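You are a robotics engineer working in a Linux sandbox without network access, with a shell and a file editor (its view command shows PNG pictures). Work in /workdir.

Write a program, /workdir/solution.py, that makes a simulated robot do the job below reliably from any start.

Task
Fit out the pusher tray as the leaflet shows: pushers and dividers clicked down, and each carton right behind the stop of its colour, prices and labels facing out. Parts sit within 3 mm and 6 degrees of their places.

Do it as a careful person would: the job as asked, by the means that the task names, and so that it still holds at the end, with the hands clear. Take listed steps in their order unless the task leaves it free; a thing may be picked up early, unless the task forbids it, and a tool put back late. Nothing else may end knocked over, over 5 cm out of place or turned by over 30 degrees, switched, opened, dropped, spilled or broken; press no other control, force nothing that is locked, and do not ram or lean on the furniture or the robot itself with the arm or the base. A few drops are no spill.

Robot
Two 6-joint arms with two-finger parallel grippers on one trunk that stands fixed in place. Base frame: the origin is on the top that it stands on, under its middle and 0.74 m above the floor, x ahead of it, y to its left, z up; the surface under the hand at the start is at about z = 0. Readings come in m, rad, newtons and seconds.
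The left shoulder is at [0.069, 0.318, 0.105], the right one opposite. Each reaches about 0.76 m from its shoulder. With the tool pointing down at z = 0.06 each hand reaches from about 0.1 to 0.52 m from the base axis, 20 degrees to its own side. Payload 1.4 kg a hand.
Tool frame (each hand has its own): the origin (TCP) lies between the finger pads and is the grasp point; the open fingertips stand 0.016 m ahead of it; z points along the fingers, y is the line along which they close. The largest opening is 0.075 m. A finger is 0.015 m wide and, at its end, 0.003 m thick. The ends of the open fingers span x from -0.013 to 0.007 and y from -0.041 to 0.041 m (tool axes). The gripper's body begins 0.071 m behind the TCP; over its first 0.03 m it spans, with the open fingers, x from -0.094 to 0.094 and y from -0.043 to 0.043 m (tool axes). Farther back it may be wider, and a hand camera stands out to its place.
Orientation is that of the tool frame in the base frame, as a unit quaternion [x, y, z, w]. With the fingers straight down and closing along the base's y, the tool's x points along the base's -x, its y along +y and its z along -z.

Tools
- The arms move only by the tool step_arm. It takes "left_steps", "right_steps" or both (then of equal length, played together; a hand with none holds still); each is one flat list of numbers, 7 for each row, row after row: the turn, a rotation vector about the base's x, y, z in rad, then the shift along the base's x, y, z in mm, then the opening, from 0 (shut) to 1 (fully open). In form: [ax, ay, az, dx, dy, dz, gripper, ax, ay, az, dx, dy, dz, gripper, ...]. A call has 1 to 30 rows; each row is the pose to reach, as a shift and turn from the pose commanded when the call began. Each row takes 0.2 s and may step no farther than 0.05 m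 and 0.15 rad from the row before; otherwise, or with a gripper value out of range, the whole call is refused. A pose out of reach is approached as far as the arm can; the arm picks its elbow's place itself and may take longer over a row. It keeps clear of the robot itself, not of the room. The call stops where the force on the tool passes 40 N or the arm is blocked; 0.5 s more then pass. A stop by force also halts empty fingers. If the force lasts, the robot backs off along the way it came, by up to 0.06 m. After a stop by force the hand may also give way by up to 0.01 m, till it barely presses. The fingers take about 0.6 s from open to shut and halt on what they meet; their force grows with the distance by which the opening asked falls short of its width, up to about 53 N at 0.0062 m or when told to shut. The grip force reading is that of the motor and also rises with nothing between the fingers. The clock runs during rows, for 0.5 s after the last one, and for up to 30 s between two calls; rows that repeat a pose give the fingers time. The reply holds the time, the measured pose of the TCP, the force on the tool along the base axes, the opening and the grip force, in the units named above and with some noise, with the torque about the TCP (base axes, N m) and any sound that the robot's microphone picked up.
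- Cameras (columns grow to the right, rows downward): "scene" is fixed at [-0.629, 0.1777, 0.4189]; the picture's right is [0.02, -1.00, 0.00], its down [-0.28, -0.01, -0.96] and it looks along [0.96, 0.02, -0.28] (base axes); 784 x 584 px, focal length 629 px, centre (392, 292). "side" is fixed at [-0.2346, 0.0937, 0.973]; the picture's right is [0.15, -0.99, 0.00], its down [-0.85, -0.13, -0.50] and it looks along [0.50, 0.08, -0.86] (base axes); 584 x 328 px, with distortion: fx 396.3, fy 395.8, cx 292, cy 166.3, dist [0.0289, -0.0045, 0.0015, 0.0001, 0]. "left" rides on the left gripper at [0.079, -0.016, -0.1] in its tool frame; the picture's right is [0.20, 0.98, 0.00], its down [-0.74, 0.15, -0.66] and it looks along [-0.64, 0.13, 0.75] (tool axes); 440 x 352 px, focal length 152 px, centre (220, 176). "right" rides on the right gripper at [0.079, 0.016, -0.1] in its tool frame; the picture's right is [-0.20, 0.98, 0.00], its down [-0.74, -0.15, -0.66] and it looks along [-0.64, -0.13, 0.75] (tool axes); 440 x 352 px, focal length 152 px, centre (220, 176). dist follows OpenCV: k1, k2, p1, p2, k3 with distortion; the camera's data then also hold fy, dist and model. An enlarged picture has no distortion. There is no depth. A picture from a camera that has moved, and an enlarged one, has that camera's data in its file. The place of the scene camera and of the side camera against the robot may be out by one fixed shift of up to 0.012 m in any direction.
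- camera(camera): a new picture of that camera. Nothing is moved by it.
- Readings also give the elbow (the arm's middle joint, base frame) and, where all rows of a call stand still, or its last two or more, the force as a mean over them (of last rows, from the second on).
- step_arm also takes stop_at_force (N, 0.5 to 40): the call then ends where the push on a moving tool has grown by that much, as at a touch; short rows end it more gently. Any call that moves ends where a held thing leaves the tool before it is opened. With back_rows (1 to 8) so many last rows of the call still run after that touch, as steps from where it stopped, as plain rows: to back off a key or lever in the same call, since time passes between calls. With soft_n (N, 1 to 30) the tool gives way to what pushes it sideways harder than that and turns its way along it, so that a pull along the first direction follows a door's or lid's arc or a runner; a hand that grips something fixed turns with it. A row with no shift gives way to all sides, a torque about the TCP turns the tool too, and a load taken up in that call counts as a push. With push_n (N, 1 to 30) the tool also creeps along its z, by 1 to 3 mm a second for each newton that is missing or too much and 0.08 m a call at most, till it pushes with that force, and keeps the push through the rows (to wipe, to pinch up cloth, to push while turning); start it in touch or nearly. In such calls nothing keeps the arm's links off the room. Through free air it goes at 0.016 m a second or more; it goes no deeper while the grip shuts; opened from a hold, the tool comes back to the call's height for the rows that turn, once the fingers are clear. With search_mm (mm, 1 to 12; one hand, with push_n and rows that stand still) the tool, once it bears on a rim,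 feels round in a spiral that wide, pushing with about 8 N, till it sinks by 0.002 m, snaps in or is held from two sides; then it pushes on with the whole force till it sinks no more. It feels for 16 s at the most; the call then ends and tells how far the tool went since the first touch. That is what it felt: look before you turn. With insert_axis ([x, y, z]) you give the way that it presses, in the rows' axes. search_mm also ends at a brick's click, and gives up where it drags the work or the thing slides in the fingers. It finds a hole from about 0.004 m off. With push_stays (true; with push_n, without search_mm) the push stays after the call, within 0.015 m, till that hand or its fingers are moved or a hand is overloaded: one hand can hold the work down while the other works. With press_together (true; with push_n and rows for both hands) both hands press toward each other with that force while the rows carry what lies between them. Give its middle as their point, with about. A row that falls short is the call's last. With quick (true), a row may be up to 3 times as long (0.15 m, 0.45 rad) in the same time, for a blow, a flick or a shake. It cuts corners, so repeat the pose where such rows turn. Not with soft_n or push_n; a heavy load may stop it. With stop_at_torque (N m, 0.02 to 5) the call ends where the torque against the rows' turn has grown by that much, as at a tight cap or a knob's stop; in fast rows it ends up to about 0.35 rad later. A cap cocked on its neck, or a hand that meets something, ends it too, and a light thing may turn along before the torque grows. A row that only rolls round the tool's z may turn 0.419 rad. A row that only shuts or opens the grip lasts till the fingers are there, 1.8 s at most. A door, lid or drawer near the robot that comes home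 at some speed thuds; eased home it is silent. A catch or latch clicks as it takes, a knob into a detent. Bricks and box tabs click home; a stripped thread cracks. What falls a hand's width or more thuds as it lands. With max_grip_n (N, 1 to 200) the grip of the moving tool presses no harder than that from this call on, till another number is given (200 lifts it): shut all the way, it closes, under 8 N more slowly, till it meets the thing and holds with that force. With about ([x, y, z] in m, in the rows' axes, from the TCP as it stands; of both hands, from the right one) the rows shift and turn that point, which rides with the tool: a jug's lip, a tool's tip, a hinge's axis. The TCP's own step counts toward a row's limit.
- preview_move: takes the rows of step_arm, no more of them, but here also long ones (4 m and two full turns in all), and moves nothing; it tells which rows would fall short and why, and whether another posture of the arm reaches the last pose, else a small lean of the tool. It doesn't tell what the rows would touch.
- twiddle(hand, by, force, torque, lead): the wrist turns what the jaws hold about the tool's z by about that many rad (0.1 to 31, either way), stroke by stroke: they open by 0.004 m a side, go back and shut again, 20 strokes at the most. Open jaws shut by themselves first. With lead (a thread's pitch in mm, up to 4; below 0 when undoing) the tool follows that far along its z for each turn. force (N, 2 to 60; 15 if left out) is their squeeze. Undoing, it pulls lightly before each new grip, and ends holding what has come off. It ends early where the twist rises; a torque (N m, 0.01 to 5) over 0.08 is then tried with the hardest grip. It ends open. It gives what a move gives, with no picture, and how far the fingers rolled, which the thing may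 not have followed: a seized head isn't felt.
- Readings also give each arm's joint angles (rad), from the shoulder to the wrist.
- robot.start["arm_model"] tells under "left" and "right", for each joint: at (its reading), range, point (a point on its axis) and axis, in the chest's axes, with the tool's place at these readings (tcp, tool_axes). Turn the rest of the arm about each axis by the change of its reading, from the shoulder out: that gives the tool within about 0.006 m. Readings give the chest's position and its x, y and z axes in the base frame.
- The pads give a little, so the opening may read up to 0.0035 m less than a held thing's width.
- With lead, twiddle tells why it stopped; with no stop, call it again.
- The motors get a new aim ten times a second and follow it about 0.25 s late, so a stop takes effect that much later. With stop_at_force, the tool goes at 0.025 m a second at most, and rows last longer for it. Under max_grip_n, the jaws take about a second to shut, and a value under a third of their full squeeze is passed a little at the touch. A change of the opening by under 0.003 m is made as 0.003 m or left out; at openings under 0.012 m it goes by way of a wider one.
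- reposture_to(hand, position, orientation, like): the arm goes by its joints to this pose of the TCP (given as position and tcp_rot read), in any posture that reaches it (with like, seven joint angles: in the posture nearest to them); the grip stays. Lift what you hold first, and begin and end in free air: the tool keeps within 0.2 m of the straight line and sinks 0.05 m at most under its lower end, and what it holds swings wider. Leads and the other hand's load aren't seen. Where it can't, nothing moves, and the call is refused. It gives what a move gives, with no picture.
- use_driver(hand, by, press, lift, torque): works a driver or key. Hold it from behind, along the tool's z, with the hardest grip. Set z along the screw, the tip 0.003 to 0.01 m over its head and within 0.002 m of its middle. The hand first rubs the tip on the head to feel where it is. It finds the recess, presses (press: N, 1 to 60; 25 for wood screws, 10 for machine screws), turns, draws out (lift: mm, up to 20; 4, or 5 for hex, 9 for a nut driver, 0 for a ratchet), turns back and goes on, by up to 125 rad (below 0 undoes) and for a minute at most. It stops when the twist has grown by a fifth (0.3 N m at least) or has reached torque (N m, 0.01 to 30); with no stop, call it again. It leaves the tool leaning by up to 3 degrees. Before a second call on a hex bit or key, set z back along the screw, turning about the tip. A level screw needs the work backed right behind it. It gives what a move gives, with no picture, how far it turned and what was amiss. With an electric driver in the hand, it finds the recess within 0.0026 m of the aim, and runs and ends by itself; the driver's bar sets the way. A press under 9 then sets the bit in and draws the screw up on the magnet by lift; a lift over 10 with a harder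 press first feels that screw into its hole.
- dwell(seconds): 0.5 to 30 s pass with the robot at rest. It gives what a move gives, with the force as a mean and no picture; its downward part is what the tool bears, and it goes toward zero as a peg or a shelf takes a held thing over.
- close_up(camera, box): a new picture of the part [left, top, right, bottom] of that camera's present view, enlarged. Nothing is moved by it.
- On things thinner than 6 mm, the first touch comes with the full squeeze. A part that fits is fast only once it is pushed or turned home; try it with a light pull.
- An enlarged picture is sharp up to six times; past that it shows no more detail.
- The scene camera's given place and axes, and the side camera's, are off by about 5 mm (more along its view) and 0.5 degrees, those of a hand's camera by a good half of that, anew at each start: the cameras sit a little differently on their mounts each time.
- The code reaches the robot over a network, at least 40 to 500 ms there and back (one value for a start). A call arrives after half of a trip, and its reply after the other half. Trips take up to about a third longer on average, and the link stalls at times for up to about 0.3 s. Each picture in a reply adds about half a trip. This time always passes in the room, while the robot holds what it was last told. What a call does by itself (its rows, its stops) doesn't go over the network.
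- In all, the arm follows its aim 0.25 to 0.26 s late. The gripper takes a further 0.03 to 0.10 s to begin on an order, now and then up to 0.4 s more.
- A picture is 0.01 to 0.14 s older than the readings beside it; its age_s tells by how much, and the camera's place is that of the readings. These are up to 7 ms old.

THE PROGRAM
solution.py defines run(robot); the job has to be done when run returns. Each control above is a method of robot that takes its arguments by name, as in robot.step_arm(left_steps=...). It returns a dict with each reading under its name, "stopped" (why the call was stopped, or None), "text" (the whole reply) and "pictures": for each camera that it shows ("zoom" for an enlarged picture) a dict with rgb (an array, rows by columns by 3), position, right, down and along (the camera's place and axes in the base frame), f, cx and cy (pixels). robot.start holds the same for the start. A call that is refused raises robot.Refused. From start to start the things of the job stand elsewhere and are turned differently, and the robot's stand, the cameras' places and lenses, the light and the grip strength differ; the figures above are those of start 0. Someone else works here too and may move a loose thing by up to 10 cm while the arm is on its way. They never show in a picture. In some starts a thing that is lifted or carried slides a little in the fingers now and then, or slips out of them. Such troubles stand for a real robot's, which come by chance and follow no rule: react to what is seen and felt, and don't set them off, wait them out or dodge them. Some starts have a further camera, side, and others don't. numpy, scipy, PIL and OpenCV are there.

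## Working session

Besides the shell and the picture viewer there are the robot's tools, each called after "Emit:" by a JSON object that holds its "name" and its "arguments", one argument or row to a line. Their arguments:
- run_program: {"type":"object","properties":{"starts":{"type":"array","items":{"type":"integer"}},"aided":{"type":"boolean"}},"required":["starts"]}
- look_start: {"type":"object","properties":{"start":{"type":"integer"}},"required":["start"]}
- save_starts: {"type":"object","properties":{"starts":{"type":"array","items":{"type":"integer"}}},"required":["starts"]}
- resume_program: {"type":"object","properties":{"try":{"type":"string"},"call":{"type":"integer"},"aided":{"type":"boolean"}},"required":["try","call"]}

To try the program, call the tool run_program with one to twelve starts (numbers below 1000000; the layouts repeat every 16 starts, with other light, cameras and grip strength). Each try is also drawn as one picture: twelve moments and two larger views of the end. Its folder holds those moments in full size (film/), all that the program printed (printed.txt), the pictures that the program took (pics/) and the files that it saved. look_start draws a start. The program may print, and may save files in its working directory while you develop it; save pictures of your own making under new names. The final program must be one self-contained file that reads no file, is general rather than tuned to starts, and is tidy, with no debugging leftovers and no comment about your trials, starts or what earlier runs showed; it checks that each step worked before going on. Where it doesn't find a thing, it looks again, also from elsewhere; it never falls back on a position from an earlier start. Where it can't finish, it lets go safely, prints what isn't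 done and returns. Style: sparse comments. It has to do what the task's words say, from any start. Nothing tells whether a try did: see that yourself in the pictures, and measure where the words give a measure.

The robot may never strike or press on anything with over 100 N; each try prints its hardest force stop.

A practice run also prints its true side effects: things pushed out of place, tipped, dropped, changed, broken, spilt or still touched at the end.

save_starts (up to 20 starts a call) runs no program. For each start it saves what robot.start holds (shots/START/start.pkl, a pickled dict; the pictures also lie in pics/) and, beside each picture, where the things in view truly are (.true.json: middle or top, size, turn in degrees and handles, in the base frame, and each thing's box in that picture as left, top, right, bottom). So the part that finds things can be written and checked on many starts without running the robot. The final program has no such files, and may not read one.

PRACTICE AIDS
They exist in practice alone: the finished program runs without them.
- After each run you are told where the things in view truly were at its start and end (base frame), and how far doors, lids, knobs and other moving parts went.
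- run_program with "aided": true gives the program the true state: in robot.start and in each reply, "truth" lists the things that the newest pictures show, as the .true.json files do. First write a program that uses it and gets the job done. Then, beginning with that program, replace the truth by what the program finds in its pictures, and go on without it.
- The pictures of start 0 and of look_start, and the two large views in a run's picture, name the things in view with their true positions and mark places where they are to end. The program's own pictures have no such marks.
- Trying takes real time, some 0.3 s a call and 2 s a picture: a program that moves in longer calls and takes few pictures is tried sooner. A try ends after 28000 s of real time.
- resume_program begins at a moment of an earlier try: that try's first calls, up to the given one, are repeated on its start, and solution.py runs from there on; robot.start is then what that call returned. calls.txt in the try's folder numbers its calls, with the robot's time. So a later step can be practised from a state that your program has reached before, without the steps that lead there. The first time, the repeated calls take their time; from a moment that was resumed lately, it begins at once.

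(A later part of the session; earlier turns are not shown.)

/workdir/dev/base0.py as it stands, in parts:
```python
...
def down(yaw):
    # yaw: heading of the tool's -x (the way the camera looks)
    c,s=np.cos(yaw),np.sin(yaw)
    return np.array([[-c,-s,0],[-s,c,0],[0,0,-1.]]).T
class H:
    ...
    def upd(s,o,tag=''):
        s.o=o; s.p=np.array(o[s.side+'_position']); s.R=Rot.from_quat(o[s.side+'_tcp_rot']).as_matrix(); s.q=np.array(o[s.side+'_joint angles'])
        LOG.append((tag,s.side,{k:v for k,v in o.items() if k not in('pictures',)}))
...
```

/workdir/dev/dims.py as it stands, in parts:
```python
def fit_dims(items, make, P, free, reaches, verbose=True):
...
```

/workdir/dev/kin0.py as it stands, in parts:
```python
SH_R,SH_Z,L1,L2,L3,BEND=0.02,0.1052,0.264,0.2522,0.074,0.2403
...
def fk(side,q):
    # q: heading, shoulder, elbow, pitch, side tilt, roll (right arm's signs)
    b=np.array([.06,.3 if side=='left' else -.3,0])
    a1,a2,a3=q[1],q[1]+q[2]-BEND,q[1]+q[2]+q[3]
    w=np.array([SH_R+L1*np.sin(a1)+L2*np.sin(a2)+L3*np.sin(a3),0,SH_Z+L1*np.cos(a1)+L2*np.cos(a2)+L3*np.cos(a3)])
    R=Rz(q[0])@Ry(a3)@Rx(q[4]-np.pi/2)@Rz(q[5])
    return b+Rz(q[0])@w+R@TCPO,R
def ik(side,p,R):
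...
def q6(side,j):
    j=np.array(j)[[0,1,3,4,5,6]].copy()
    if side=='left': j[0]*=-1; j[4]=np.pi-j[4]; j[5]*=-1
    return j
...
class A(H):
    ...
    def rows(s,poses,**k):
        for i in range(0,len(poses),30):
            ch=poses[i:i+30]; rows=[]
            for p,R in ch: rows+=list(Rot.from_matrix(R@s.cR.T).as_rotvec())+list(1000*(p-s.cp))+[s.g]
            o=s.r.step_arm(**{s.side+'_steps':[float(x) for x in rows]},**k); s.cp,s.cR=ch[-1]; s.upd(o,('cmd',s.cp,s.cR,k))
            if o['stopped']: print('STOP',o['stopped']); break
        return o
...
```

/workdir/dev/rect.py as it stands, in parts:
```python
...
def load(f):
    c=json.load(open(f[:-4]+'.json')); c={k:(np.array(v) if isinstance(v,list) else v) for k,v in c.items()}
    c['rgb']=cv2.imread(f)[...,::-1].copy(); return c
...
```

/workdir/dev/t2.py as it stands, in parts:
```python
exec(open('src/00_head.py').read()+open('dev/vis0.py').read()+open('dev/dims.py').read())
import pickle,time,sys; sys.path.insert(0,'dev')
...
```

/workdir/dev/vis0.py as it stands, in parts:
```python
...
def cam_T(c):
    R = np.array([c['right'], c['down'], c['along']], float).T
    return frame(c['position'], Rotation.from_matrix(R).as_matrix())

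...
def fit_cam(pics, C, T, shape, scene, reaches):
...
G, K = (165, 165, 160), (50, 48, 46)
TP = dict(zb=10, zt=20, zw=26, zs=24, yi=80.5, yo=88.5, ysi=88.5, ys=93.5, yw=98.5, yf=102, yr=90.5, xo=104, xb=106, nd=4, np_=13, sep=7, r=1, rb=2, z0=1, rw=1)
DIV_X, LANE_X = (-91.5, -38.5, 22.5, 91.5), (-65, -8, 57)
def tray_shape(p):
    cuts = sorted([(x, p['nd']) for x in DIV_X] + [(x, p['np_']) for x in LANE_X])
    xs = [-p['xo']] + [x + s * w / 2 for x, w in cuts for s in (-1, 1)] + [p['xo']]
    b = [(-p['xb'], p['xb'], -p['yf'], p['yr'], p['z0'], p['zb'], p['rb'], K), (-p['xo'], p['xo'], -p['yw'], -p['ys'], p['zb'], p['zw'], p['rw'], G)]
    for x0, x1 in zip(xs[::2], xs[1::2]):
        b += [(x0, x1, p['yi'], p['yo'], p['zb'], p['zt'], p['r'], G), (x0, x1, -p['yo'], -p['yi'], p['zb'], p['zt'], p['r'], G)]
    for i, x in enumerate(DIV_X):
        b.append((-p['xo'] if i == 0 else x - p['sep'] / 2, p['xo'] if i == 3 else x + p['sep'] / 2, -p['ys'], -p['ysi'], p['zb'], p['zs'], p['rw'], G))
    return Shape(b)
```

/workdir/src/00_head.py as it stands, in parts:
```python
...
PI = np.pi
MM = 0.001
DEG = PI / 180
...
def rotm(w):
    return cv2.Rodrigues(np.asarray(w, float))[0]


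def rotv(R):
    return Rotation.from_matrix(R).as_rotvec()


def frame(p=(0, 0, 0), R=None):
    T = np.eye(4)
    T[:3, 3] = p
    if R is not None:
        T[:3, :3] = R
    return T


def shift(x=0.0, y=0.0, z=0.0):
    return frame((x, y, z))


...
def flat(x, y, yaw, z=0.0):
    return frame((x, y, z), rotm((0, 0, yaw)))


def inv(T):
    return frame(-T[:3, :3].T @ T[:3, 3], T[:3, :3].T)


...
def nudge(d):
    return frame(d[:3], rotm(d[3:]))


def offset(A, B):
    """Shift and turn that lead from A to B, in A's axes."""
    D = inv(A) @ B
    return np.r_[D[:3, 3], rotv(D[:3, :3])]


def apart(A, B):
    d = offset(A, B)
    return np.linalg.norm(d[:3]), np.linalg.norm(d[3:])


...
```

View /workdir/v/a.png

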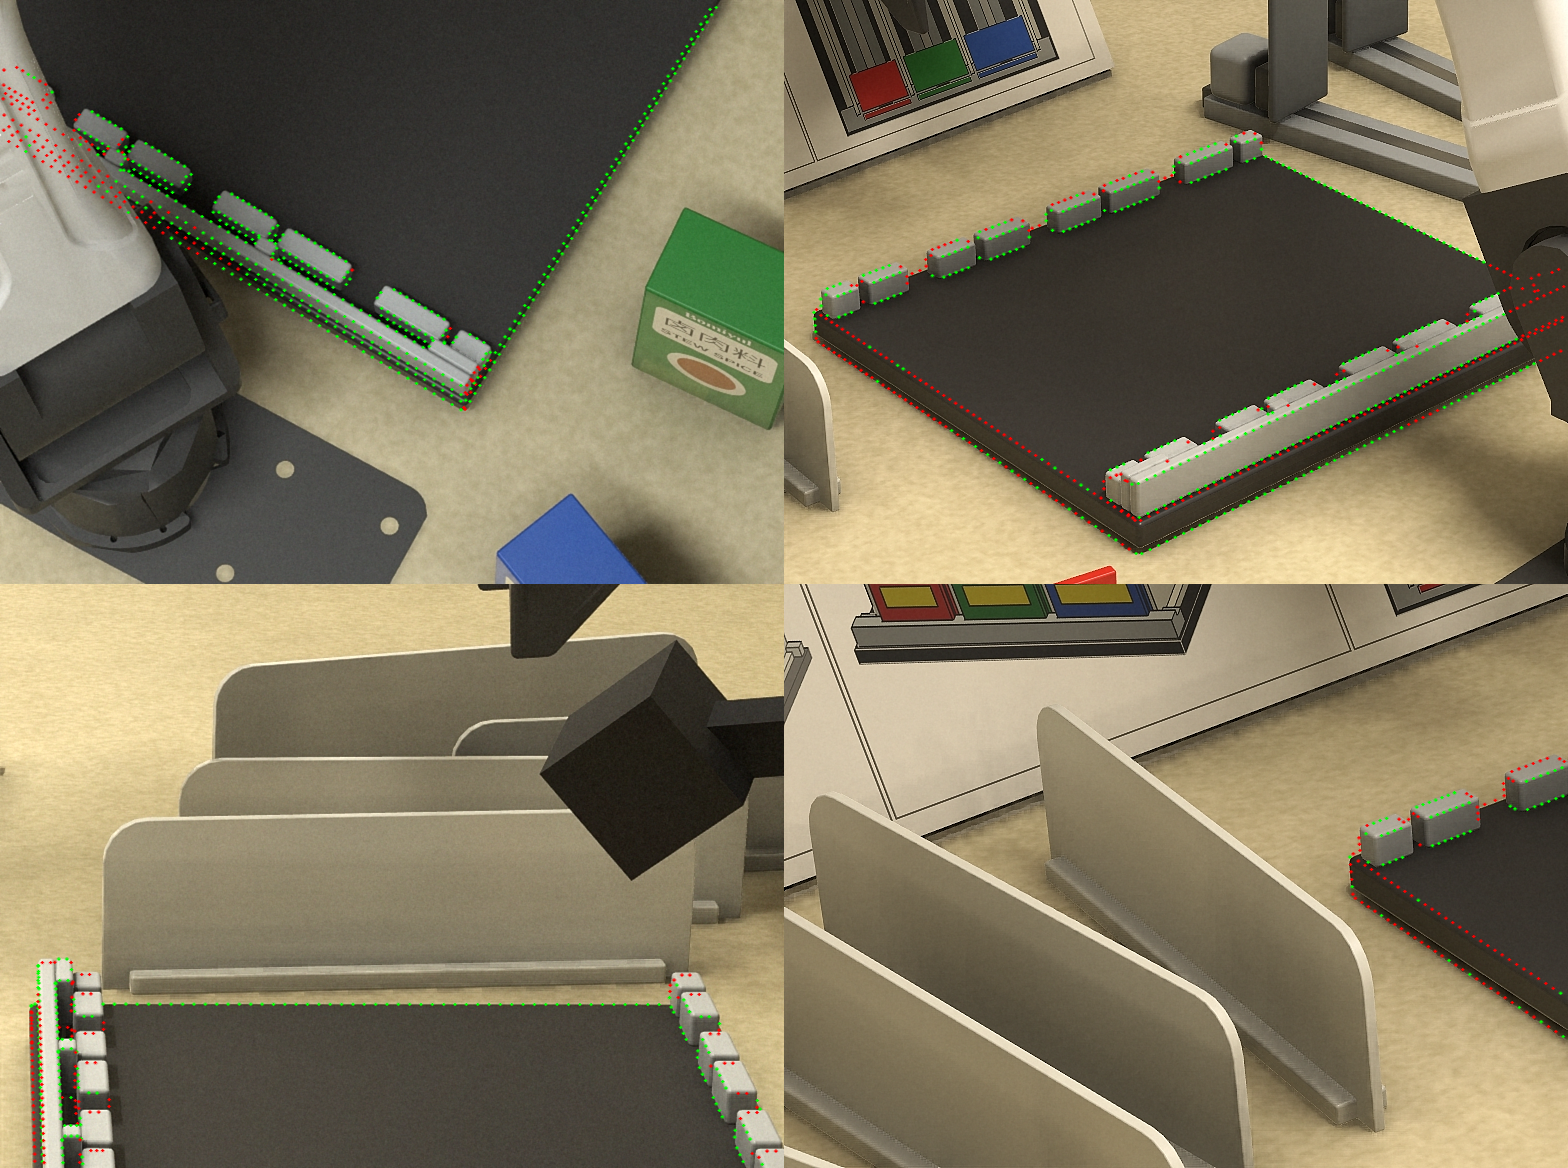

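```bash
cd /workdir; python3 - <<'EOF'
s=open('dev/vis0.py').read()
a=s.index("TP = dict(")
s=s[:a]+'''TP = dict(zb=12, zt=22, zw=26, zs=26, yi=80.4, yo=88.4, ysi=88.4, ys=93.3, yw=98, yf=100, yr=92, xo=104.5, xb=106, nd=3.8, np_=13, sep=7, r=1, rb=1.5, z0=0, rw=.8, gap=8.8)
def tray_shape(p):
    w=np.array([44,52,60])+p['gap']; DIV_X=np.r_[0,np.cumsum(w)]-w.sum()/2; LANE_X=(DIV_X[1:]+DIV_X[:-1])/2
'''+s[s.index("    cuts = sorted"):]
open('dev/vis0.py','w').write(s)
EOF
cat > dev/t3.py <<'EOF'
exec(open('src/00_head.py').read()+open('dev/vis0.py').read()+open('dev/dims.py').read()+open('dev/base0.py').read()+open('dev/kin0.py').read())
import pickle,time,sys
D=pickle.load(open('runs/005_start7/cal.pkl','rb')); tr=D['tray']; D=D['data']; Cs=pickle.load(open('dev/C7.pkl','rb'))
T=flat(*tr['centre'][:2],tr['yaw']*DEG)@shift(y=.004); sh=tray_shape(TP)
items=[]
for i,d in enumerate(D):
    C0=cam_T(d['wide']); e=([0,-4.2,-2.4],[-4,-5,2]) if d['side']=='left' else ([-.6,-1.4,-1.5],[-4,6,-5])
    C=frame(C0[:3,3]+np.array(e[1])*MM,rotm(np.array(e[0])*DEG)@C0[:3,:3])
    C,ms=fit_cam([d['zoom']],C,T,sh,[(T,sh)],[.02,.015,.01,.006,.004,.002,.002])
    items.append(dict(pics=[d['zoom']],C=C,T=T))
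P,ms=fit_dims(items,tray_shape,TP,[k for k in TP if k not in('xb','yr','yf','zw')],[1,1,1,.7,.7,.7,.5,.5,.5,.5,.5])
np.set_printoptions(linewidth=200,suppress=True,precision=2)
out=[]
for i,(d,it) in enumerate(zip(D,items)):
    s=d['side']; o=d['o']; C0=cam_T(d['wide']); C=it['C']; m=ms[i][0][1]
    Tr=frame(o[s+'_position'],Rotation.from_quat(o[s+'_tcp_rot']).as_matrix())
    q=q6(s,o[s+'_joint angles']); Tf=frame(*fk(s,q))
    Tt=C@inv(C0)@Tr
    qt=ik(s,Tt[:3,3],Tt[:3,:3]); 
    out.append(dict(side=s,q=q,qc=d['qc'],C=C,C0=C0,Tr=Tr,F=o[s+'_contact_force']))
    if i%2==0: print(i,s[0],q,'fk',round(apart(Tr,Tf)[0]*1e3,1),'dp',1000*(Tt[:3,3]-Tr[:3,3]),'dr',rotv(Tt[:3,:3]@Tr[:3,:3].T)/DEG,'dq',None if qt is None else (qt-q)/DEG,'read-cmd',(q-d['qc'])/DEG,np.round(np.mean((abs(m['d'])<1)&(m['w']>0)),2))
pickle.dump(out,open('dev/cal7.pkl','wb'))
EOF
python3 dev/t3.py
```

```text
med 0.16744422060936417 {'zb': (13.34, 0.05), 'zt': (22.34, 0.05), 'zs': (26.36, 0.06), 'yi': (80.43, 0.02), 'yo': (88.23, 0.03), 'ysi': (88.26, 0.04), 'ys': (93.2, 0.03), 'yw': (97.87, 0.03), 'xo': (104.43, 0.04), 'nd': (4.07, 0.05), 'np_': (13.22, 0.06), 'sep': (7.07, 0.08), 'r': (0.2, 0.07), 'rb': (2.89, 0.1), 'z0': (1.09, 0.07), 'rw': (0.11, 0.06), 'gap': (8.26, 0.02)}Traceback (most recent call last):
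  File "/workdir/dev/t3.py", line 16, in <module>
    Tr=frame(o[s+'_position'],Rotation.from_quat(o[s+'_tcp_rot']).as_matrix())
             ~^^^^^^^^^^^^^^^
KeyError: 'left_position'
```

```bash
cd /workdir; python3 - <<'EOF'
s=open('dev/t3.py').read()
s=s.replace("s=d['side']; o=d['o'];","s=d['side']; o=[l[2] for l in LG if l[2]['clock']<=d['o'].get('clock',1e9) and l[1]==s and l[0] and l[0][0]=='cmd' and np.allclose(l[0][1],fk(s,d['qc'])[0],atol=1e-6)][-1];").replace("out=[]","out=[]; LG=pickle.load(open('runs/005_start7/log.pkl','rb')); print(D[0]['o'])")
open('dev/t3.py','w').write(s)
EOF
python3 dev/t3.py
```

```text
med 0.16744422060936417 {'zb': (13.34, 0.05), 'zt': (22.34, 0.05), 'zs': (26.36, 0.06), 'yi': (80.43, 0.02), 'yo': (88.23, 0.03), 'ysi': (88.26, 0.04), 'ys': (93.2, 0.03), 'yw': (97.87, 0.03), 'xo': (104.43, 0.04), 'nd': (4.07, 0.05), 'np_': (13.22, 0.06), 'sep': (7.07, 0.08), 'r': (0.2, 0.07), 'rb': (2.89, 0.1), 'z0': (1.09, 0.07), 'rw': (0.11, 0.06), 'gap': (8.26, 0.02)}
{'stopped': None, 'text': 'taken', 'taken': ''}
0 l [-0.58 -0.52  2.17  0.93  1.81 -0.45] fk 0.6 dp [-4.4  -8.69  7.55] dr [-0.19 -5.29 -1.86] dq [-5.07 -3.03  0.89 -2.43 -4.29 -1.02] read-cmd [ 0.44  0.81 -0.99  1.55 -0.85  1.27] 0.78
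2 l [-0.58 -0.12  1.52  1.29  1.27  0.92] fk 0.7 dp [ -5.62 -15.35  17.7 ] dr [ 2.44 -4.64 -2.29] dq [-5.89 -0.73 -1.16  0.11 -5.77 -1.22] read-cmd [0.53 0.9  0.83 1.55 1.47 1.06] 0.37
4 l [-0.55 -0.41  1.89  1.32  1.69  1.48] fk 0.3 dp [-4.7  -7.66  8.37] dr [-0.21 -4.63 -2.33] dq [-4.4  -3.42  1.54 -2.33 -2.96 -0.98] read-cmd [ 0.99 -0.19  1.81 -1.33 -0.65  1.45] 0.94
6 l [-0.65 -0.41  1.78  1.15  1.59  1.86] fk 0.2 dp [-7.31 -7.23 12.67] dr [ 0.03 -4.24 -1.81] dq [-3.93 -2.36  0.82 -1.74 -3.48 -0.05] read-cmd [ 0.28  0.91 -1.22  1.56  0.19 -1.04] 0.74
8 l [-0.53 -0.33  1.74  1.15  1.12  0.75] fk 0.5 dp [-8.91 -8.   11.13] dr [ 0.69 -5.52 -1.77] dq [-5.18 -4.11  3.07 -2.76 -4.99 -0.71] read-cmd [ 0.37  0.77 -0.85 -1.6   1.08 -1.06] 0.29
10 l [-0.5   0.09  1.3   1.45  1.16  0.72] fk 0.3 dp [ 28.64 -16.64  11.87] dr [ 1.89  2.31 -3.31] dq None read-cmd [ 0.24 -1.1   1.5  -1.23  1.04 -1.15] 0.27
12 l [-0.88 -0.41  1.83  1.21  1.66 -0.47] fk 0.3 dp [ -9.37 -14.7    6.81] dr [-1.36 -4.3  -2.06] dq [-6.92 -1.2   0.11 -2.72 -4.78 -2.62] read-cmd [ 0.65  0.4  -0.27 -0.78  1.1  -0.85] 0.81
14 l [-0.4   0.2   1.42  1.42  1.7  -0.3 ] fk 0.5 dp [-2.35 -9.22  1.5 ] dr [-0.29 -4.48 -2.88] dq [-2.7  -3.09  3.04 -4.04 -1.47  0.5 ] read-cmd [ 0.03 -0.9   1.36 -1.05 -1.15 -0.99] 0.81
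16 l [-0.23 -0.58  2.13  1.08  1.46  0.68] fk 0.4 dp [-4.11 -3.35  8.41] dr [ 1.02 -3.68 -2.35] dq [-2.87 -3.96  1.13 -0.71 -1.85  0.61] read-cmd [ 0.62  0.67 -1.1   1.61  1.32  1.34] 0.7
18 l [ 0.27 -0.36  2.11  1.03  2.04  0.49] fk 0.6 dp [  0.55 -12.22  22.92] dr [ 3.68 -1.14 -2.04] dq [-5.95 -1.39 -4.52  3.03 -4.46 -2.49] read-cmd [-0.41  0.37 -0.74  1.49 -1.07 -1.1 ] 0.2
20 l [-0.45 -0.03  1.84  1.26  1.96  0.87] fk 0.2 dp [-2.01 -4.86  3.08] dr [-0.91 -4.42 -2.72] dq [-2.02 -3.57  2.44 -2.98 -1.17  0.92] read-cmd [ 0.02  1.2  -1.11  1.46  0.88  0.86] 0.66
22 l [-0.07 -0.12  1.9   1.13  1.98  1.02] fk 0.5 dp [-3.26 -5.96  3.6 ] dr [ 1.21 -5.58 -2.8 ] dq [-2.26 -5.14  4.17 -3.99 -1.36  0.99] read-cmd [-0.44 -0.69  1.44 -1.66 -1.12  0.78] 0.64
24 l [-0.59 -0.41  1.85  1.11  1.9  -0.16] fk 0.6 dp [-5.44 -9.73  8.02] dr [-0.28 -5.29 -1.76] dq [-5.26 -2.36  0.59 -2.88 -4.5  -1.16] read-cmd [ 0.26  0.7  -0.45  1.75 -0.99  1.  ] 0.82
26 r [ 0.87  0.43  0.82  1.49  1.71 -1.16] fk 0.6 dp [-3.64  3.81 -1.68] dr [ 0.01 -1.62 -1.58] dq [ 1.51 -1.13  2.73 -2.32  2.48  2.43] read-cmd [-0.22 -1.11  2.8   0.34 -1.53  0.93] 0.69
28 r [ 0.7   0.67  0.78  1.44  1.67 -0.64] fk 0.4 dp [-2.73  4.18 -1.17] dr [-0.45 -2.11 -1.33] dq [ 1.3  -1.71  3.6  -3.03  2.35  2.16] read-cmd [ 0.32 -0.61  0.13 -0.9   0.94  0.94] 0.71
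30 r [ 1.17  0.2   1.29  1.25  1.79 -0.35] fk 0.7 dp [-2.69  1.89 -0.84] dr [ 0.7  -1.4  -1.49] dq [ 1.19 -0.61  1.5  -1.46  2.05  2.16] read-cmd [-0.39 -1.14  0.74  1.33 -1.44  0.98] 0.71
32 r [ 0.85  0.07  1.6   1.28  1.24 -1.05] fk 0.4 dp [-4.22  6.97 -4.16] dr [-1.01 -2.16 -1.67] dq [ 2.94 -0.56  1.53 -2.85  3.23  4.21] read-cmd [-0.45 -1.07 -0.03 -1.52 -1.28  0.9 ] 0.67
34 r [ 0.37 -0.07  1.8   0.99  1.11  0.4 ] fk 0.5 dp [-1.4   3.56 -3.74] dr [-0.97 -1.28 -1.42] dq [ 1.6  -1.35  2.01 -2.36  2.48  2.34] read-cmd [ 0.35  0.97 -0.3  -1.67  1.15 -0.94] 0.75
36 r [0.68 0.21 1.14 1.37 1.12 0.16] fk 0.6 dp [-1.89  4.71 -3.38] dr [-0.82 -1.5  -1.78] dq [ 1.78 -1.55  2.59 -2.84  2.97  2.8 ] read-cmd [-0.24 -1.74  2.38 -2.23  1.31 -1.  ] 0.78
38 r [ 1.03 -0.02  1.7   1.01  1.98 -0.27] fk 0.5 dp [-2.38  3.38 -1.05] dr [ 0.56 -1.89 -1.38] dq [ 1.52 -0.28  1.19 -1.52  2.36  2.09] read-cmd [-0.65  0.17  2.13 -1.91 -1.66 -1.48] 0.71
```

```bash
cd /workdir; sed -i 's/^TP = dict(.*/TP = dict(zb=12.5, zt=22, zw=26, zs=26, yi=80.4, yo=88.3, ysi=88.3, ys=93.2, yw=98, yf=100, yr=92, xo=104.5, xb=106, nd=4, np_=13.2, sep=7, r=.8, rb=2, z0=0, rw=.8, gap=8.3)/' dev/vis0.py
cat > dev/t4.py <<'EOF'
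exec(open('src/00_head.py').read()+open('dev/vis0.py').read()+open('dev/dims.py').read()+open('dev/base0.py').read()+open('dev/kin0.py').read())
import pickle,time,sys
D=pickle.load(open('runs/005_start7/cal.pkl','rb')); tr=D['tray']; D=D['data']; O=pickle.load(open('dev/cal7.pkl','rb'))
T=flat(*tr['centre'][:2],tr['yaw']*DEG)@shift(y=.004); sh=tray_shape(TP)
rng=np.random.default_rng(0)
def score(m): return (m['w']*np.exp(-.5*(m['d']/.7)**2)).sum()/len(m['d'])
items=[]
for i,(d,o) in enumerate(zip(D,O)):
    C0=o['C0']; e=([0,-4.2,-2.4],[-4,-5,2]) if d['side']=='left' else ([-.6,-1.4,-1.5],[-4,6,-5])
    Cg=frame(C0[:3,3]+np.array(e[1])*MM,rotm(np.array(e[0])*DEG)@C0[:3,:3]); best=(0,)
    for k in range(14):
        C=o['C'] if k==0 else Cg@nudge(rng.normal(size=6)*([.003]*3+[.012]*3))
        C,ms=fit_cam([d['zoom']],C,T,sh,[(T,sh)],[.015,.01,.008,.006,.004,.003,.002,.002][k%4:])
        if score(ms[0][1])>best[0]: best=(score(ms[0][1]),C)
    o['score']=best[0]; items.append(dict(pics=[d['zoom']],C=best[1],T=T))
print([round(o['score'],2) for o in O])
P,ms=fit_dims(items,tray_shape,TP,[k for k in TP if k not in('xb','yr','yf','zw','r','rb','rw')],[.7,.7,.7,.5,.5,.5,.5,.5])
for o,it in zip(O,items): o['C']=it['C']
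pickle.dump(O,open('dev/cal7b.pkl','wb'))
EOF
python3 dev/t4.py
cat > dev/t5.py <<'EOF'
exec(open('src/00_head.py').read()+open('dev/base0.py').read()+open('dev/kin0.py').read())
from scipy.optimize import least_squares
np.set_printoptions(linewidth=200,suppress=True,precision=2)
O=pickle.load(open('dev/cal7b.pkl','rb'))
def grav(q):
    a1,a2,a3=q[1],q[1]+q[2]-BEND,q[1]+q[2]+q[3]
    t3=.12*np.sin(a3); t2=t3+.3*np.sin(a2); t1=t2+.5*np.sin(a1)
    return np.array([t1,t2,t3,.1*np.sin(q[4]-PI/2)])
def mA(x,o):
    q=o['q']+x[:6]; return frame(*fk(o['side'],q))@inv(frame(*fk(o['side'],o['q'])))@o['Tr']
def mA2(x,o):
    q=o['q']+x[:6]; q[1:5]+=x[6:10]*grav(o['q']); return frame(*fk(o['side'],q))@inv(frame(*fk(o['side'],o['q'])))@o['Tr']
def mA3(x,o):
    q=o['q']+x[:6]; q[1:5]+=x[6:10]*grav(o['q']); q+=x[10:16]*np.sign(o['q']-o['qc']); return frame(*fk(o['side'],q))@inv(frame(*fk(o['side'],o['q'])))@o['Tr']
def mB(x,o):
    T=o['Tr']; return frame(T[:3,3]+x[:3],rotm(x[3:6])@T[:3,:3])
def mB2(x,o):
    T=mA2(x[6:],o); return frame(T[:3,3]+x[:3],rotm(x[3:6])@T[:3,:3])
def mC(x,o):
    return nudge(x[:6])@mA3(x[6:],o)
for side in('left','right'):
  Os=[o for o in O if o['side']==side and o['score']>.33]
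  for name,m,n in(('joint',mA,6),('joint+g',mA2,10),('joint+g+play',mA3,16),('tcprot',mB,6),('both',mB2,16),('base+joint',mC,22)):
    def res(x,full=True):
        r=[]
        for o in Os:
            C=flat(.342,.104,0)@flat(x[6],x[7],x[8])@flat(-.342,-.104,0)@m(x[9:],o)@inv(o['Tr'])@o['C0']@nudge(x[:6])
            r.append(offset(C,o['C'])/([.001]*3+[.2*DEG]*3))
        return np.r_[np.ravel(r),x[:9]/([.003]*3+[.3*DEG]*3+[.0005,.0005,.3*DEG]),x[9:]/.2] if full else np.array(r)
    s=least_squares(res,np.zeros(9+n),loss='soft_l1'); r=res(s.x,False)
    print(side,len(Os),name,'rms mm',np.sqrt((r[:,:3]**2).mean()).round(2),'deg',(.2*np.sqrt((r[:,3:]**2).mean())).round(2),'\n     mount',s.x[:3]*1e3,s.x[3:6]/DEG,'x',s.x[9:]/DEG)
EOF
python3 dev/t5.py
```

```text
[np.float64(0.6), np.float64(0.56), np.float64(0.64), np.float64(0.54), np.float64(0.7), np.float64(0.56), np.float64(0.51), np.float64(0.57), np.float64(0.6), np.float64(0.56), np.float64(0.61), np.float64(0.68), np.float64(0.57), np.float64(0.6), np.float64(0.66), np.float64(0.49), np.float64(0.47), np.float64(0.64), np.float64(0.28), np.float64(0.47), np.float64(0.55), np.float64(0.55), np.float64(0.56), np.float64(0.52), np.float64(0.59), np.float64(0.35), np.float64(0.47), np.float64(0.53), np.float64(0.42), np.float64(0.48), np.float64(0.58), np.float64(0.56), np.float64(0.46), np.float64(0.49), np.float64(0.52), np.float64(0.46), np.float64(0.57), np.float64(0.44), np.float64(0.49), np.float64(0.58)]
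med 0.13512912816845696 {'zb': (12.81, 0.04), 'zt': (22.37, 0.04), 'zs': (26.38, 0.06), 'yi': (80.3, 0.02), 'yo': (88.3, 0.02), 'ysi': (88.2, 0.04), 'ys': (93.03, 0.02), 'yw': (97.87, 0.02), 'xo': (104.51, 0.03), 'nd': (3.81, 0.04), 'np_': (12.98, 0.04), 'sep': (7.26, 0.06), 'z0': (1.96, 0.05), 'gap': (8.27, 0.02)}
left 25 joint rms mm 1.3 deg 0.21 
     mount [-2.95 -1.18 -0.78] [-0.09 -0.1  -0.02] x [-0.99 -0.09 -0.53 -3.01 -1.05  2.79]
left 25 joint+g rms mm 1.31 deg 0.2 
     mount [-2.95 -1.5  -0.36] [-0.08 -0.11 -0.03] x [-1.   -0.26 -0.8  -3.02 -1.01  2.8   0.33  0.7   3.81 -3.28]
left 25 joint+g+play rms mm 1.29 deg 0.19 
     mount [-3.02 -1.43 -0.58] [-0.08 -0.12 -0.03] x [-0.98 -0.09 -0.97 -3.06 -1.    2.83  0.22  0.97  3.04 -2.98  0.07  0.03  0.03  0.02  0.03  0.1 ]
left 25 tcprot rms mm 2.53 deg 0.5 
     mount [ 3.62 -1.03 -0.58] [-0.11 -1.74  1.74] x [-0.25 -0.44  0.38 -0.5  -3.81 -0.35]
left 25 both rms mm 1.25 deg 0.18 
     mount [-2.83 -1.91  0.21] [-0.05 -0.14 -0.05] x [-0.95 -0.11  0.13 -0.11 -0.54  0.14 -0.37  0.39 -1.51 -2.89 -0.89  2.75  0.22  2.03  3.09 -3.99]
left 25 base+joint rms mm 1.19 deg 0.15 
     mount [-2.91 -2.05  0.31] [-0.05 -0.17 -0.07] x [-0.81 -0.11  0.12 -0.16 -1.02 -0.05 -0.28  0.7  -0.64 -3.51 -0.76  2.63  0.55  1.36  3.78 -4.8   0.14  0.02  0.03  0.03  0.06  0.12]
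right 14 joint rms mm 1.37 deg 0.23 
     mount [ 0.46 -1.92  2.82] [-0.21  0.12  0.09] x [ 1.27 -0.58  0.94 -1.29  2.24  1.35]
right 14 joint+g rms mm 1.24 deg 0.22 
     mount [ 0.42 -1.83  2.51] [-0.21  0.12  0.09] x [ 1.29 -0.25  3.74 -1.7   2.23  1.36 -0.78 -8.31  8.36  0.71]
right 14 joint+g+play rms mm 1.13 deg 0.2 
     mount [ 0.04 -1.8   2.36] [-0.17  0.13  0.11] x [ 1.34 -0.35  3.65 -1.66  2.26  1.42 -0.44 -8.2   6.4   1.06  0.09  0.11  0.08  0.01  0.07  0.09]
right 14 tcprot rms mm 1.33 deg 0.33 
     mount [ 1.92 -0.43  1.8 ] [-0.31 -0.87  0.95] x [-0.22  0.18 -0.13 -0.86 -1.96 -0.56]
right 14 both rms mm 1.0 deg 0.19 
     mount [-0.47 -1.81  2.78] [-0.16  0.12  0.12] x [-0.27 -0.02 -0.12 -0.48 -0.71 -0.4   0.79  0.62  1.37 -0.87  1.48  1.52 -1.3  -5.19  7.01  0.01]
right 14 base+joint rms mm 0.94 deg 0.15 
     mount [-0.86 -2.33  3.84] [-0.15  0.15  0.16] x [-0.35 -0.1  -0.25 -0.33 -0.83  0.21  0.32  0.6  -0.46 -0.79  1.54  1.63 -0.01 -0.42  3.98 -0.49  0.18  0.12  0.04  0.02  0.11  0.02]
```

```bash
cd /workdir; cat dev/base0.py dev/kin0.py > solution.py; cat >> solution.py <<'EOF'
def run(robot):
    a=A(robot,'left'); a.rep([.36,.2,.13],down(-.1))
    q0=ik('left',a.cp,a.cR); rec=[]
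    def log(tag,q): rec.append((tag,q.copy(),a.o['clock'],q6('left',a.q),a.p.copy(),a.R.copy(),a.o['left_contact_force']))
    log('rep',q0)
    for i in range(8):
        a.upd(robot.dwell(seconds=.5 if i<6 else 5)); log('dwell',q0)
    sg=np.array([1,1,1,-1,1,1])
    for s in list(np.arange(.25,2.6,.25))+list(np.arange(2.25,-2.6,-.25))+list(np.arange(-2.25,1.5,.25))+list(np.arange(1.5,2.2,.05)):
        q=q0+sg*np.radians(s); a.rows([fk('left',q)]*2); log('ramp',q)
    a.upd(robot.dwell(seconds=5)); log('dwell',q)
    for rep in range(6):
        q=q0+np.radians(np.random.default_rng(rep).choice([-3,3],6)); a.rows([fk('left',q)]*3); log('away',q)
        amp=np.radians([.7,1.1,1.3,1.5,1.2,1.1])
        a.rows([fk('left',q0+sg*amp*(1.5-i/28)*(1,1,-1,-1)[i%4]) for i in range(28)]+[fk('left',q0)]*2); log('dither',q0)
    pickle.dump(rec,open('rec.pkl','wb'))
EOF
cat > dev/plot.py <<'EOF'
import cv2,numpy as np
def plot(series,w=500,h=300,title=''):
    im=np.full((h,w,3),255,'u1'); xs=np.concatenate([np.array(s[0],float) for s in series]); ys=np.concatenate([np.array(s[1],float) for s in series])
    x0,x1,y0,y1=xs.min(),xs.max()+1e-9,ys.min(),ys.max()+1e-9
    for k,(x,y) in enumerate(series):
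        P=np.c_[40+(np.array(x)-x0)/(x1-x0)*(w-50),h-20-(np.array(y)-y0)/(y1-y0)*(h-40)].round().astype('i4'); col=[(200,0,0),(0,150,0),(0,0,220),(150,0,150),(0,150,150),(0,0,0)][k%6]
        cv2.polylines(im,[P],False,col,1,cv2.LINE_AA)
        for p in P: cv2.circle(im,tuple(p),1,col,-1)
    for t,p in((f'{y1:.2f}',(0,22)),(f'{y0:.2f}',(0,h-20)),(f'{x0:.2f}',(40,h-5)),(f'{x1:.2f}',(w-50,h-5)),(title,(60,12))): cv2.putText(im,t,p,0,.4,(0,0,0))
    return im
EOF
```

```text
(no output)
```

Emit:
{"name": "run_program", "arguments": {
  "starts": [0],
  "aided": true
}}

```text
start 0: the program crashed; ended at 97 s after 73 calls; force stops 0; side effects: none; picture: runs/006_start0/film.png
truly, at the start (base frame, m): shelf tray middle [0.368, 0.171, 0.013], turned -138.0 degrees; red lane stop middle [0.373, 0.401, 0.034], turned -116.0 degrees; hot spice carton middle [0.167, 0.055, 0.048], turned -142.0 degrees; green lane stop middle [0.44, 0.542, 0.034], turned -116.0 degrees; stew spice carton middle [0.187, 0.228, 0.048], turned -158.0 degrees; blue lane stop middle [0.406, 0.471, 0.034], turned -116.0 degrees; fish spice carton middle [0.065, 0.117, 0.048], turned -157.0 degrees; pusher track middle [0.256, -0.171, 0.017], turned -144.0 degrees; pusher track middle [0.275, -0.059, 0.017], turned -128.0 degrees; pusher track middle [0.299, 0.027, 0.017], turned 43.0 degrees; shelf divider middle [0.548, 0.233, 0.026], turned -145.0 degrees; shelf divider middle [0.579, 0.287, 0.026], turned -131.0 degrees; shelf divider middle [0.586, 0.341, 0.026], turned -137.0 degrees; shelf divider middle [0.661, 0.371, 0.026], turned -149.0 degrees; pusher paddle middle [0.28, -0.204, 0.033], slid to 0.0002 (shut 0.0, open 0.114); pusher paddle middle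 [0.308, -0.084, 0.033], slid to 0.0002 (shut 0.0, open 0.114)
truly, at the end (base frame, m): shelf tray middle [0.368, 0.171, 0.013], turned -138.0 degrees; red lane stop middle [0.373, 0.401, 0.034], turned -116.0 degrees; hot spice carton middle [0.167, 0.055, 0.048], turned -142.0 degrees; green lane stop middle [0.44, 0.542, 0.034], turned -116.0 degrees; stew spice carton middle [0.187, 0.228, 0.048], turned -158.0 degrees; blue lane stop middle [0.406, 0.471, 0.034], turned -116.0 degrees; fish spice carton middle [0.065, 0.117, 0.048], turned -157.0 degrees; pusher track middle [0.256, -0.171, 0.017], turned -144.0 degrees; pusher track middle [0.275, -0.059, 0.017], turned -128.0 degrees; pusher track middle [0.299, 0.027, 0.017], turned 43.0 degrees; shelf divider middle [0.548, 0.233, 0.026], turned -145.0 degrees; shelf divider middle [0.579, 0.287, 0.026], turned -131.0 degrees; shelf divider middle [0.586, 0.341, 0.026], turned -137.0 degrees; shelf divider middle [0.661, 0.371, 0.026], turned -149.0 degrees; pusher paddle middle [0.28, -0.204, 0.033], slid to 0.0002 (shut 0.0, open 0.114); pusher paddle middle [0.271, 0.057, 0.033], slid to 0.0002 (shut 0.0, open 0.114)
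truly, parts that move: pusher paddle slides from 0 (shut) to 114 (open) mm: 0.2 at the start, 0.2 to 0.2 on the way, 0.2 at the end
Traceback (most recent call last):
  File "solution.py", line 102, in run
    q=q0+np.radians(np.random.default_rng(rep).choice([-3,3],6)); a.rows([fk('left',q)]*3); log('away',q)
                                                                  ~~~~~~^^^^^^^^^^^^^^^^^^
  File "solution.py", line 75, in rows
    o=s.r.step_arm(**{s.side+'_steps':[float(x) for x in rows]},**k); s.cp,s.cR=ch[-1]; s.upd(o,('cmd',s.cp,s.cR,k))
Refused: row 1 steps farther than a row can; nothing moved
```

```bash
cd /workdir; cat > dev/t6.py <<'EOF'
exec(open('src/00_head.py').read()+open('dev/base0.py').read()+open('dev/kin0.py').read()+open('dev/plot.py').read())
import glob
np.set_printoptions(linewidth=200,suppress=True,precision=2)
rec=pickle.load(open(sorted(glob.glob('runs/*/rec.pkl'))[-1],'rb')); q0=rec[0][1]; p0=fk('left',q0)[0]
for r in rec:
    if r[0] in('rep','dwell','dither'): print(r[0],r[2],(r[3]-r[1])/DEG,(r[4]-p0)*1e3,(ik('left',r[4],r[5])-r[1])/DEG,r[6])
R=[r for r in rec if r[0]=='ramp']
ims=[plot([([(r[1][j]-q0[j])/DEG for r in R],[(r[3][j]-r[1][j])/DEG for r in R])],440,260,f'joint {j}: read-cmd vs cmd') for j in range(6)]
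cv2.imwrite('v/a.png',np.vstack([np.hstack(ims[:3]),np.hstack(ims[3:])]))
EOF
python3 dev/t6.py
```

```text
Traceback (most recent call last):
  File "/workdir/dev/t6.py", line 4, in <module>
    rec=pickle.load(open(sorted(glob.glob('runs/*/rec.pkl'))[-1],'rb')); q0=rec[0][1]; p0=fk('left',q0)[0]
                         ~~~~~~~~~~~~~~~~~~~~~~~~~~~~~~~~~~~^^^^
IndexError: list index out of range
```

View /workdir/v/a.png

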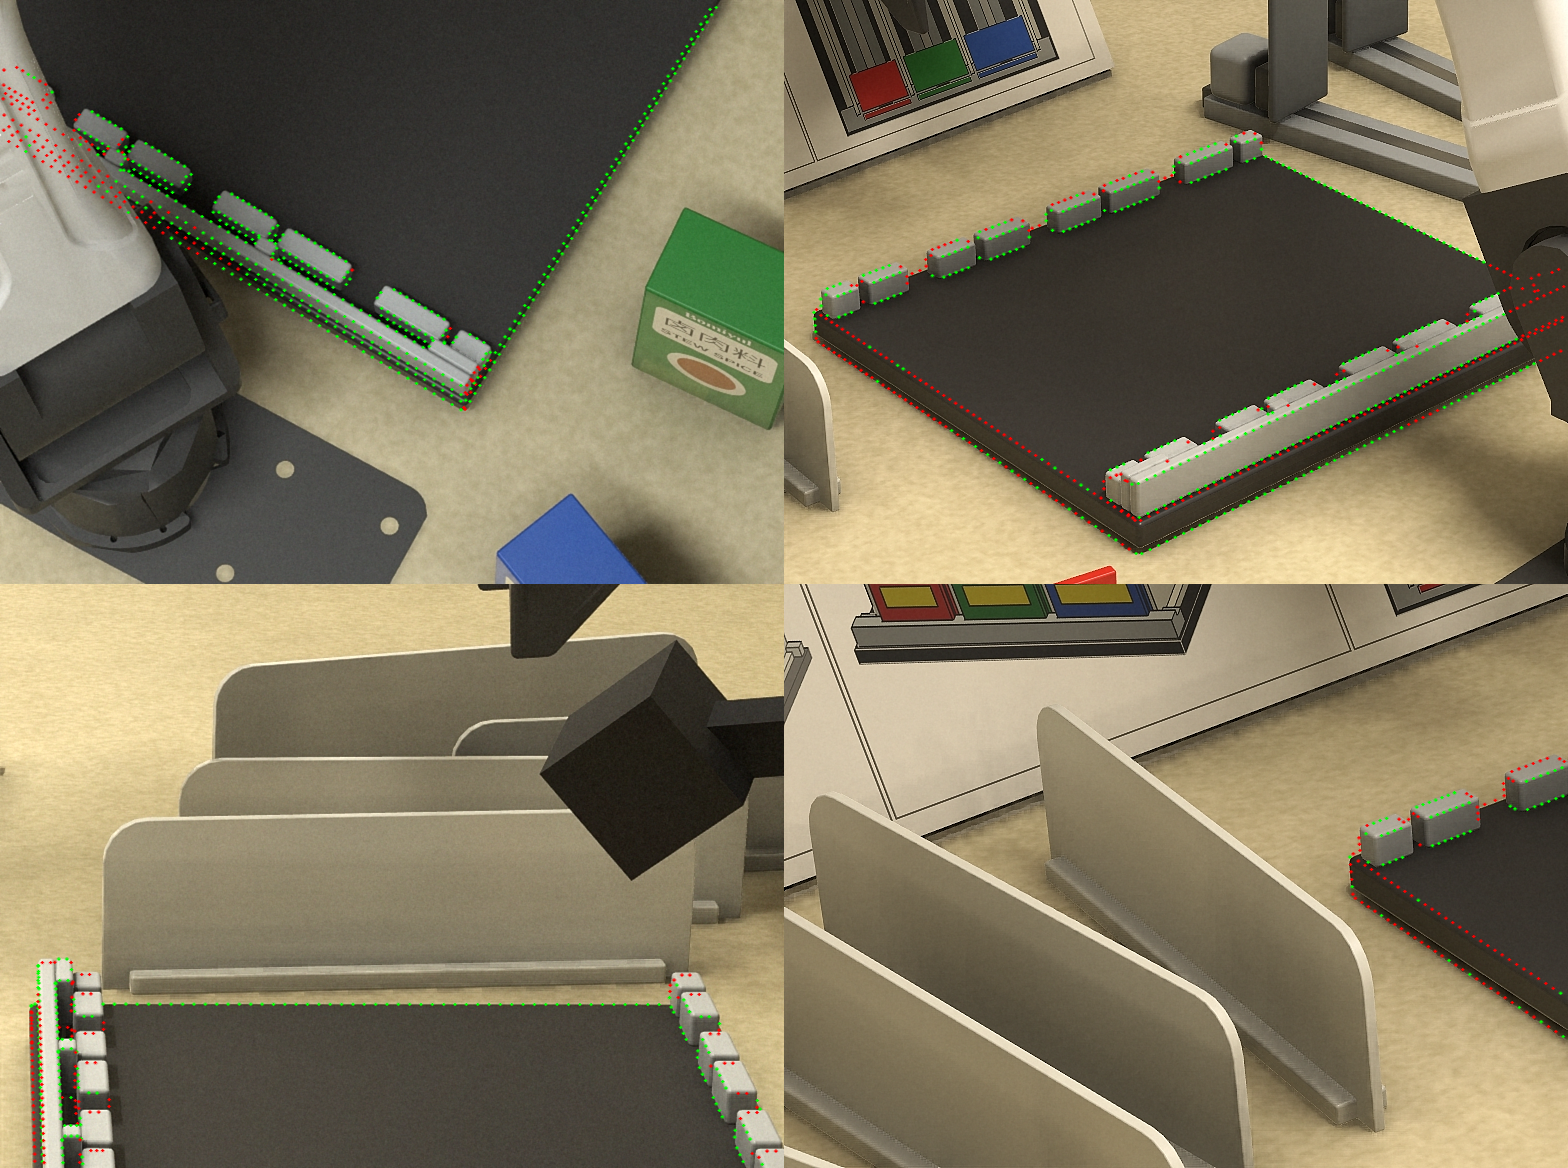

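```bash
cd /workdir; sed -i "s/a.rows(\[fk('left',q)\]\*3); log('away',q)/a.rows(a.jpath(q)); log('away',q); a.rows(a.jpath(q0))/" solution.py; sed -i "s/np.random.default_rng(rep).choice(\[-3,3\],6)/np.random.default_rng(rep).choice([-2.5,2.5],6)/; s/a.rep(\[.36,.2,.13\]/a.rep([.36,.2,.14]/" solution.py
```

```text
(no output)
```

Emit:
{"name": "run_program", "arguments": {
  "starts": [0],
  "aided": true
}}

```text
start 0: the program ran to its end; ended at 143 s after 88 calls; force stops 0; side effects: none; picture: runs/007_start0/film.png
truly, at the start (base frame, m): shelf tray middle [0.368, 0.171, 0.013], turned -138.0 degrees; red lane stop middle [0.373, 0.401, 0.034], turned -116.0 degrees; hot spice carton middle [0.167, 0.055, 0.048], turned -142.0 degrees; green lane stop middle [0.44, 0.542, 0.034], turned -116.0 degrees; stew spice carton middle [0.187, 0.228, 0.048], turned -158.0 degrees; blue lane stop middle [0.406, 0.471, 0.034], turned -116.0 degrees; fish spice carton middle [0.065, 0.117, 0.048], turned -157.0 degrees; pusher track middle [0.256, -0.171, 0.017], turned -144.0 degrees; pusher track middle [0.275, -0.059, 0.017], turned -128.0 degrees; pusher track middle [0.299, 0.027, 0.017], turned 43.0 degrees; shelf divider middle [0.548, 0.233, 0.026], turned -145.0 degrees; shelf divider middle [0.579, 0.287, 0.026], turned -131.0 degrees; shelf divider middle [0.586, 0.341, 0.026], turned -137.0 degrees; shelf divider middle [0.661, 0.371, 0.026], turned -149.0 degrees; pusher paddle middle [0.28, -0.204, 0.033], slid to 0.0002 (shut 0.0, open 0.114); pusher paddle middle [0.308, -0.084, 0.033], slid to 0.0002 (shut 0.0, open 0.114)
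truly, at the end (base frame, m): shelf tray middle [0.368, 0.171, 0.013], turned -138.0 degrees; red lane stop middle [0.373, 0.401, 0.034], turned -116.0 degrees; hot spice carton middle [0.167, 0.055, 0.048], turned -142.0 degrees; green lane stop middle [0.44, 0.542, 0.034], turned -116.0 degrees; stew spice carton middle [0.187, 0.228, 0.048], turned -158.0 degrees; blue lane stop middle [0.406, 0.471, 0.034], turned -116.0 degrees; fish spice carton middle [0.065, 0.117, 0.048], turned -157.0 degrees; pusher track middle [0.256, -0.171, 0.017], turned -144.0 degrees; pusher track middle [0.275, -0.059, 0.017], turned -128.0 degrees; pusher track middle [0.299, 0.027, 0.017], turned 43.0 degrees; shelf divider middle [0.548, 0.233, 0.026], turned -145.0 degrees; shelf divider middle [0.579, 0.287, 0.026], turned -131.0 degrees; shelf divider middle [0.586, 0.341, 0.026], turned -137.0 degrees; shelf divider middle [0.661, 0.371, 0.026], turned -149.0 degrees; pusher paddle middle [0.28, -0.204, 0.033], slid to 0.0002 (shut 0.0, open 0.114); pusher paddle middle [0.271, 0.057, 0.033], slid to 0.0002 (shut 0.0, open 0.114)
truly, parts that move: pusher paddle slides from 0 (shut) to 114 (open) mm: 0.2 at the start, 0.2 to 0.2 on the way, 0.2 at the end
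```

```bash
cd /workdir; python3 dev/t6.py
```

```text
rep 1.7 [-0.13  1.51  0.19 -1.16  0.68  2.34] [  4.1  -2.1 -10. ] [-0.09  1.6   0.24 -1.18  0.74  2.44] [1.4, -0.6, -1.4]
dwell 2.9 [-0.18  1.51  0.19 -1.04  0.62  0.68] [ 3.4 -3.2 -9.6] [-0.18  1.51  0.27 -1.08  0.53  0.63] [1.9, -0.2, -1.2]
dwell 4.0 [-0.18  1.51  0.19 -1.04  0.62  0.68] [ 3.4 -3.2 -9.5] [-0.18  1.51  0.24 -1.06  0.53  0.63] [2.0, -0.7, -0.3]
dwell 5.2 [-0.18  1.51  0.19 -1.04  0.62  0.68] [ 3.4 -3.1 -9.4] [-0.17  1.51  0.23 -1.04  0.53  0.64] [1.7, -0.1, -0.3]
dwell 6.3 [-0.13  1.51  0.19 -1.04  0.62  0.68] [ 3.4 -3.1 -9.3] [-0.17  1.51  0.2  -1.02  0.53  0.64] [1.9, -0.8, 0.2]
dwell 7.5 [-0.13  1.51  0.19 -1.04  0.62  0.68] [ 3.4 -3.1 -9.2] [-0.17  1.51  0.18 -0.99  0.53  0.64] [2.0, -0.5, 0.0]
dwell 8.6 [-0.13  1.51  0.19 -1.04  0.62  0.56] [ 3.4 -3.1 -9.1] [-0.17  1.51  0.15 -0.97  0.53  0.64] [2.2, -0.9, -0.7]
dwell 14.2 [-0.13  1.45  0.19 -1.04  0.62  0.56] [ 3.4 -3.  -9. ] [-0.17  1.4   0.27 -1.08  0.5   0.65] [1.6, -0.4, -1.3]
dwell 19.9 [-0.13  1.34  0.19 -0.93  0.5   0.56] [ 3.4 -3.  -8.6] [-0.16  1.29  0.3  -1.12  0.47  0.53] [2.2, -0.1, -0.1]
dwell 89.7 [-0.32 -0.98 -0.86  0.98 -0.78 -0.55] [  2.9   7.4 -11.8] [-0.24 -0.98 -0.88  0.98 -0.74 -0.45] [-0.5, 0.1, 0.4]
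dither 98.4 [ 0.1   0.13  0.19  0.04 -0.01  0.05] [-0.2  0.7 -1.8] [ 0.07  0.22  0.17 -0.03 -0.03  0.19] [0.3, -0.7, 0.2]
dither 107.2 [ 0.1   0.02  0.19  0.04 -0.01  0.16] [-0.9  0.7 -1.5] [ 0.04  0.07  0.31 -0.02 -0.03  0.15] [0.0, 1.2, -0.1]
dither 116.0 [ 0.1   0.25  0.3  -0.01 -0.01  0.28] [-0.6  0.7 -2.8] [ 0.05  0.22  0.42 -0.17 -0.    0.28] [-1.8, -0.5, -1.0]
dither 124.8 [ 0.1   0.13  0.13  0.16 -0.13  0.05] [-0.7  0.9 -1.4] [ 0.03  0.13  0.21  0.05 -0.14  0.14] [-0.6, -0.5, -0.3]
dither 133.8 [ 0.1   0.3   0.02  0.04 -0.01  0.16] [ 0.1  0.7 -1.6] [ 0.08  0.29  0.03  0.04 -0.03  0.2 ] [0.4, -0.9, -0.5]
dither 142.5 [ 0.1   0.3   0.13  0.04 -0.01  0.16] [-0.4  0.5 -1.8] [0.09 0.27 0.13 0.05 0.11 0.21] [0.3, 0.2, -1.3]
```

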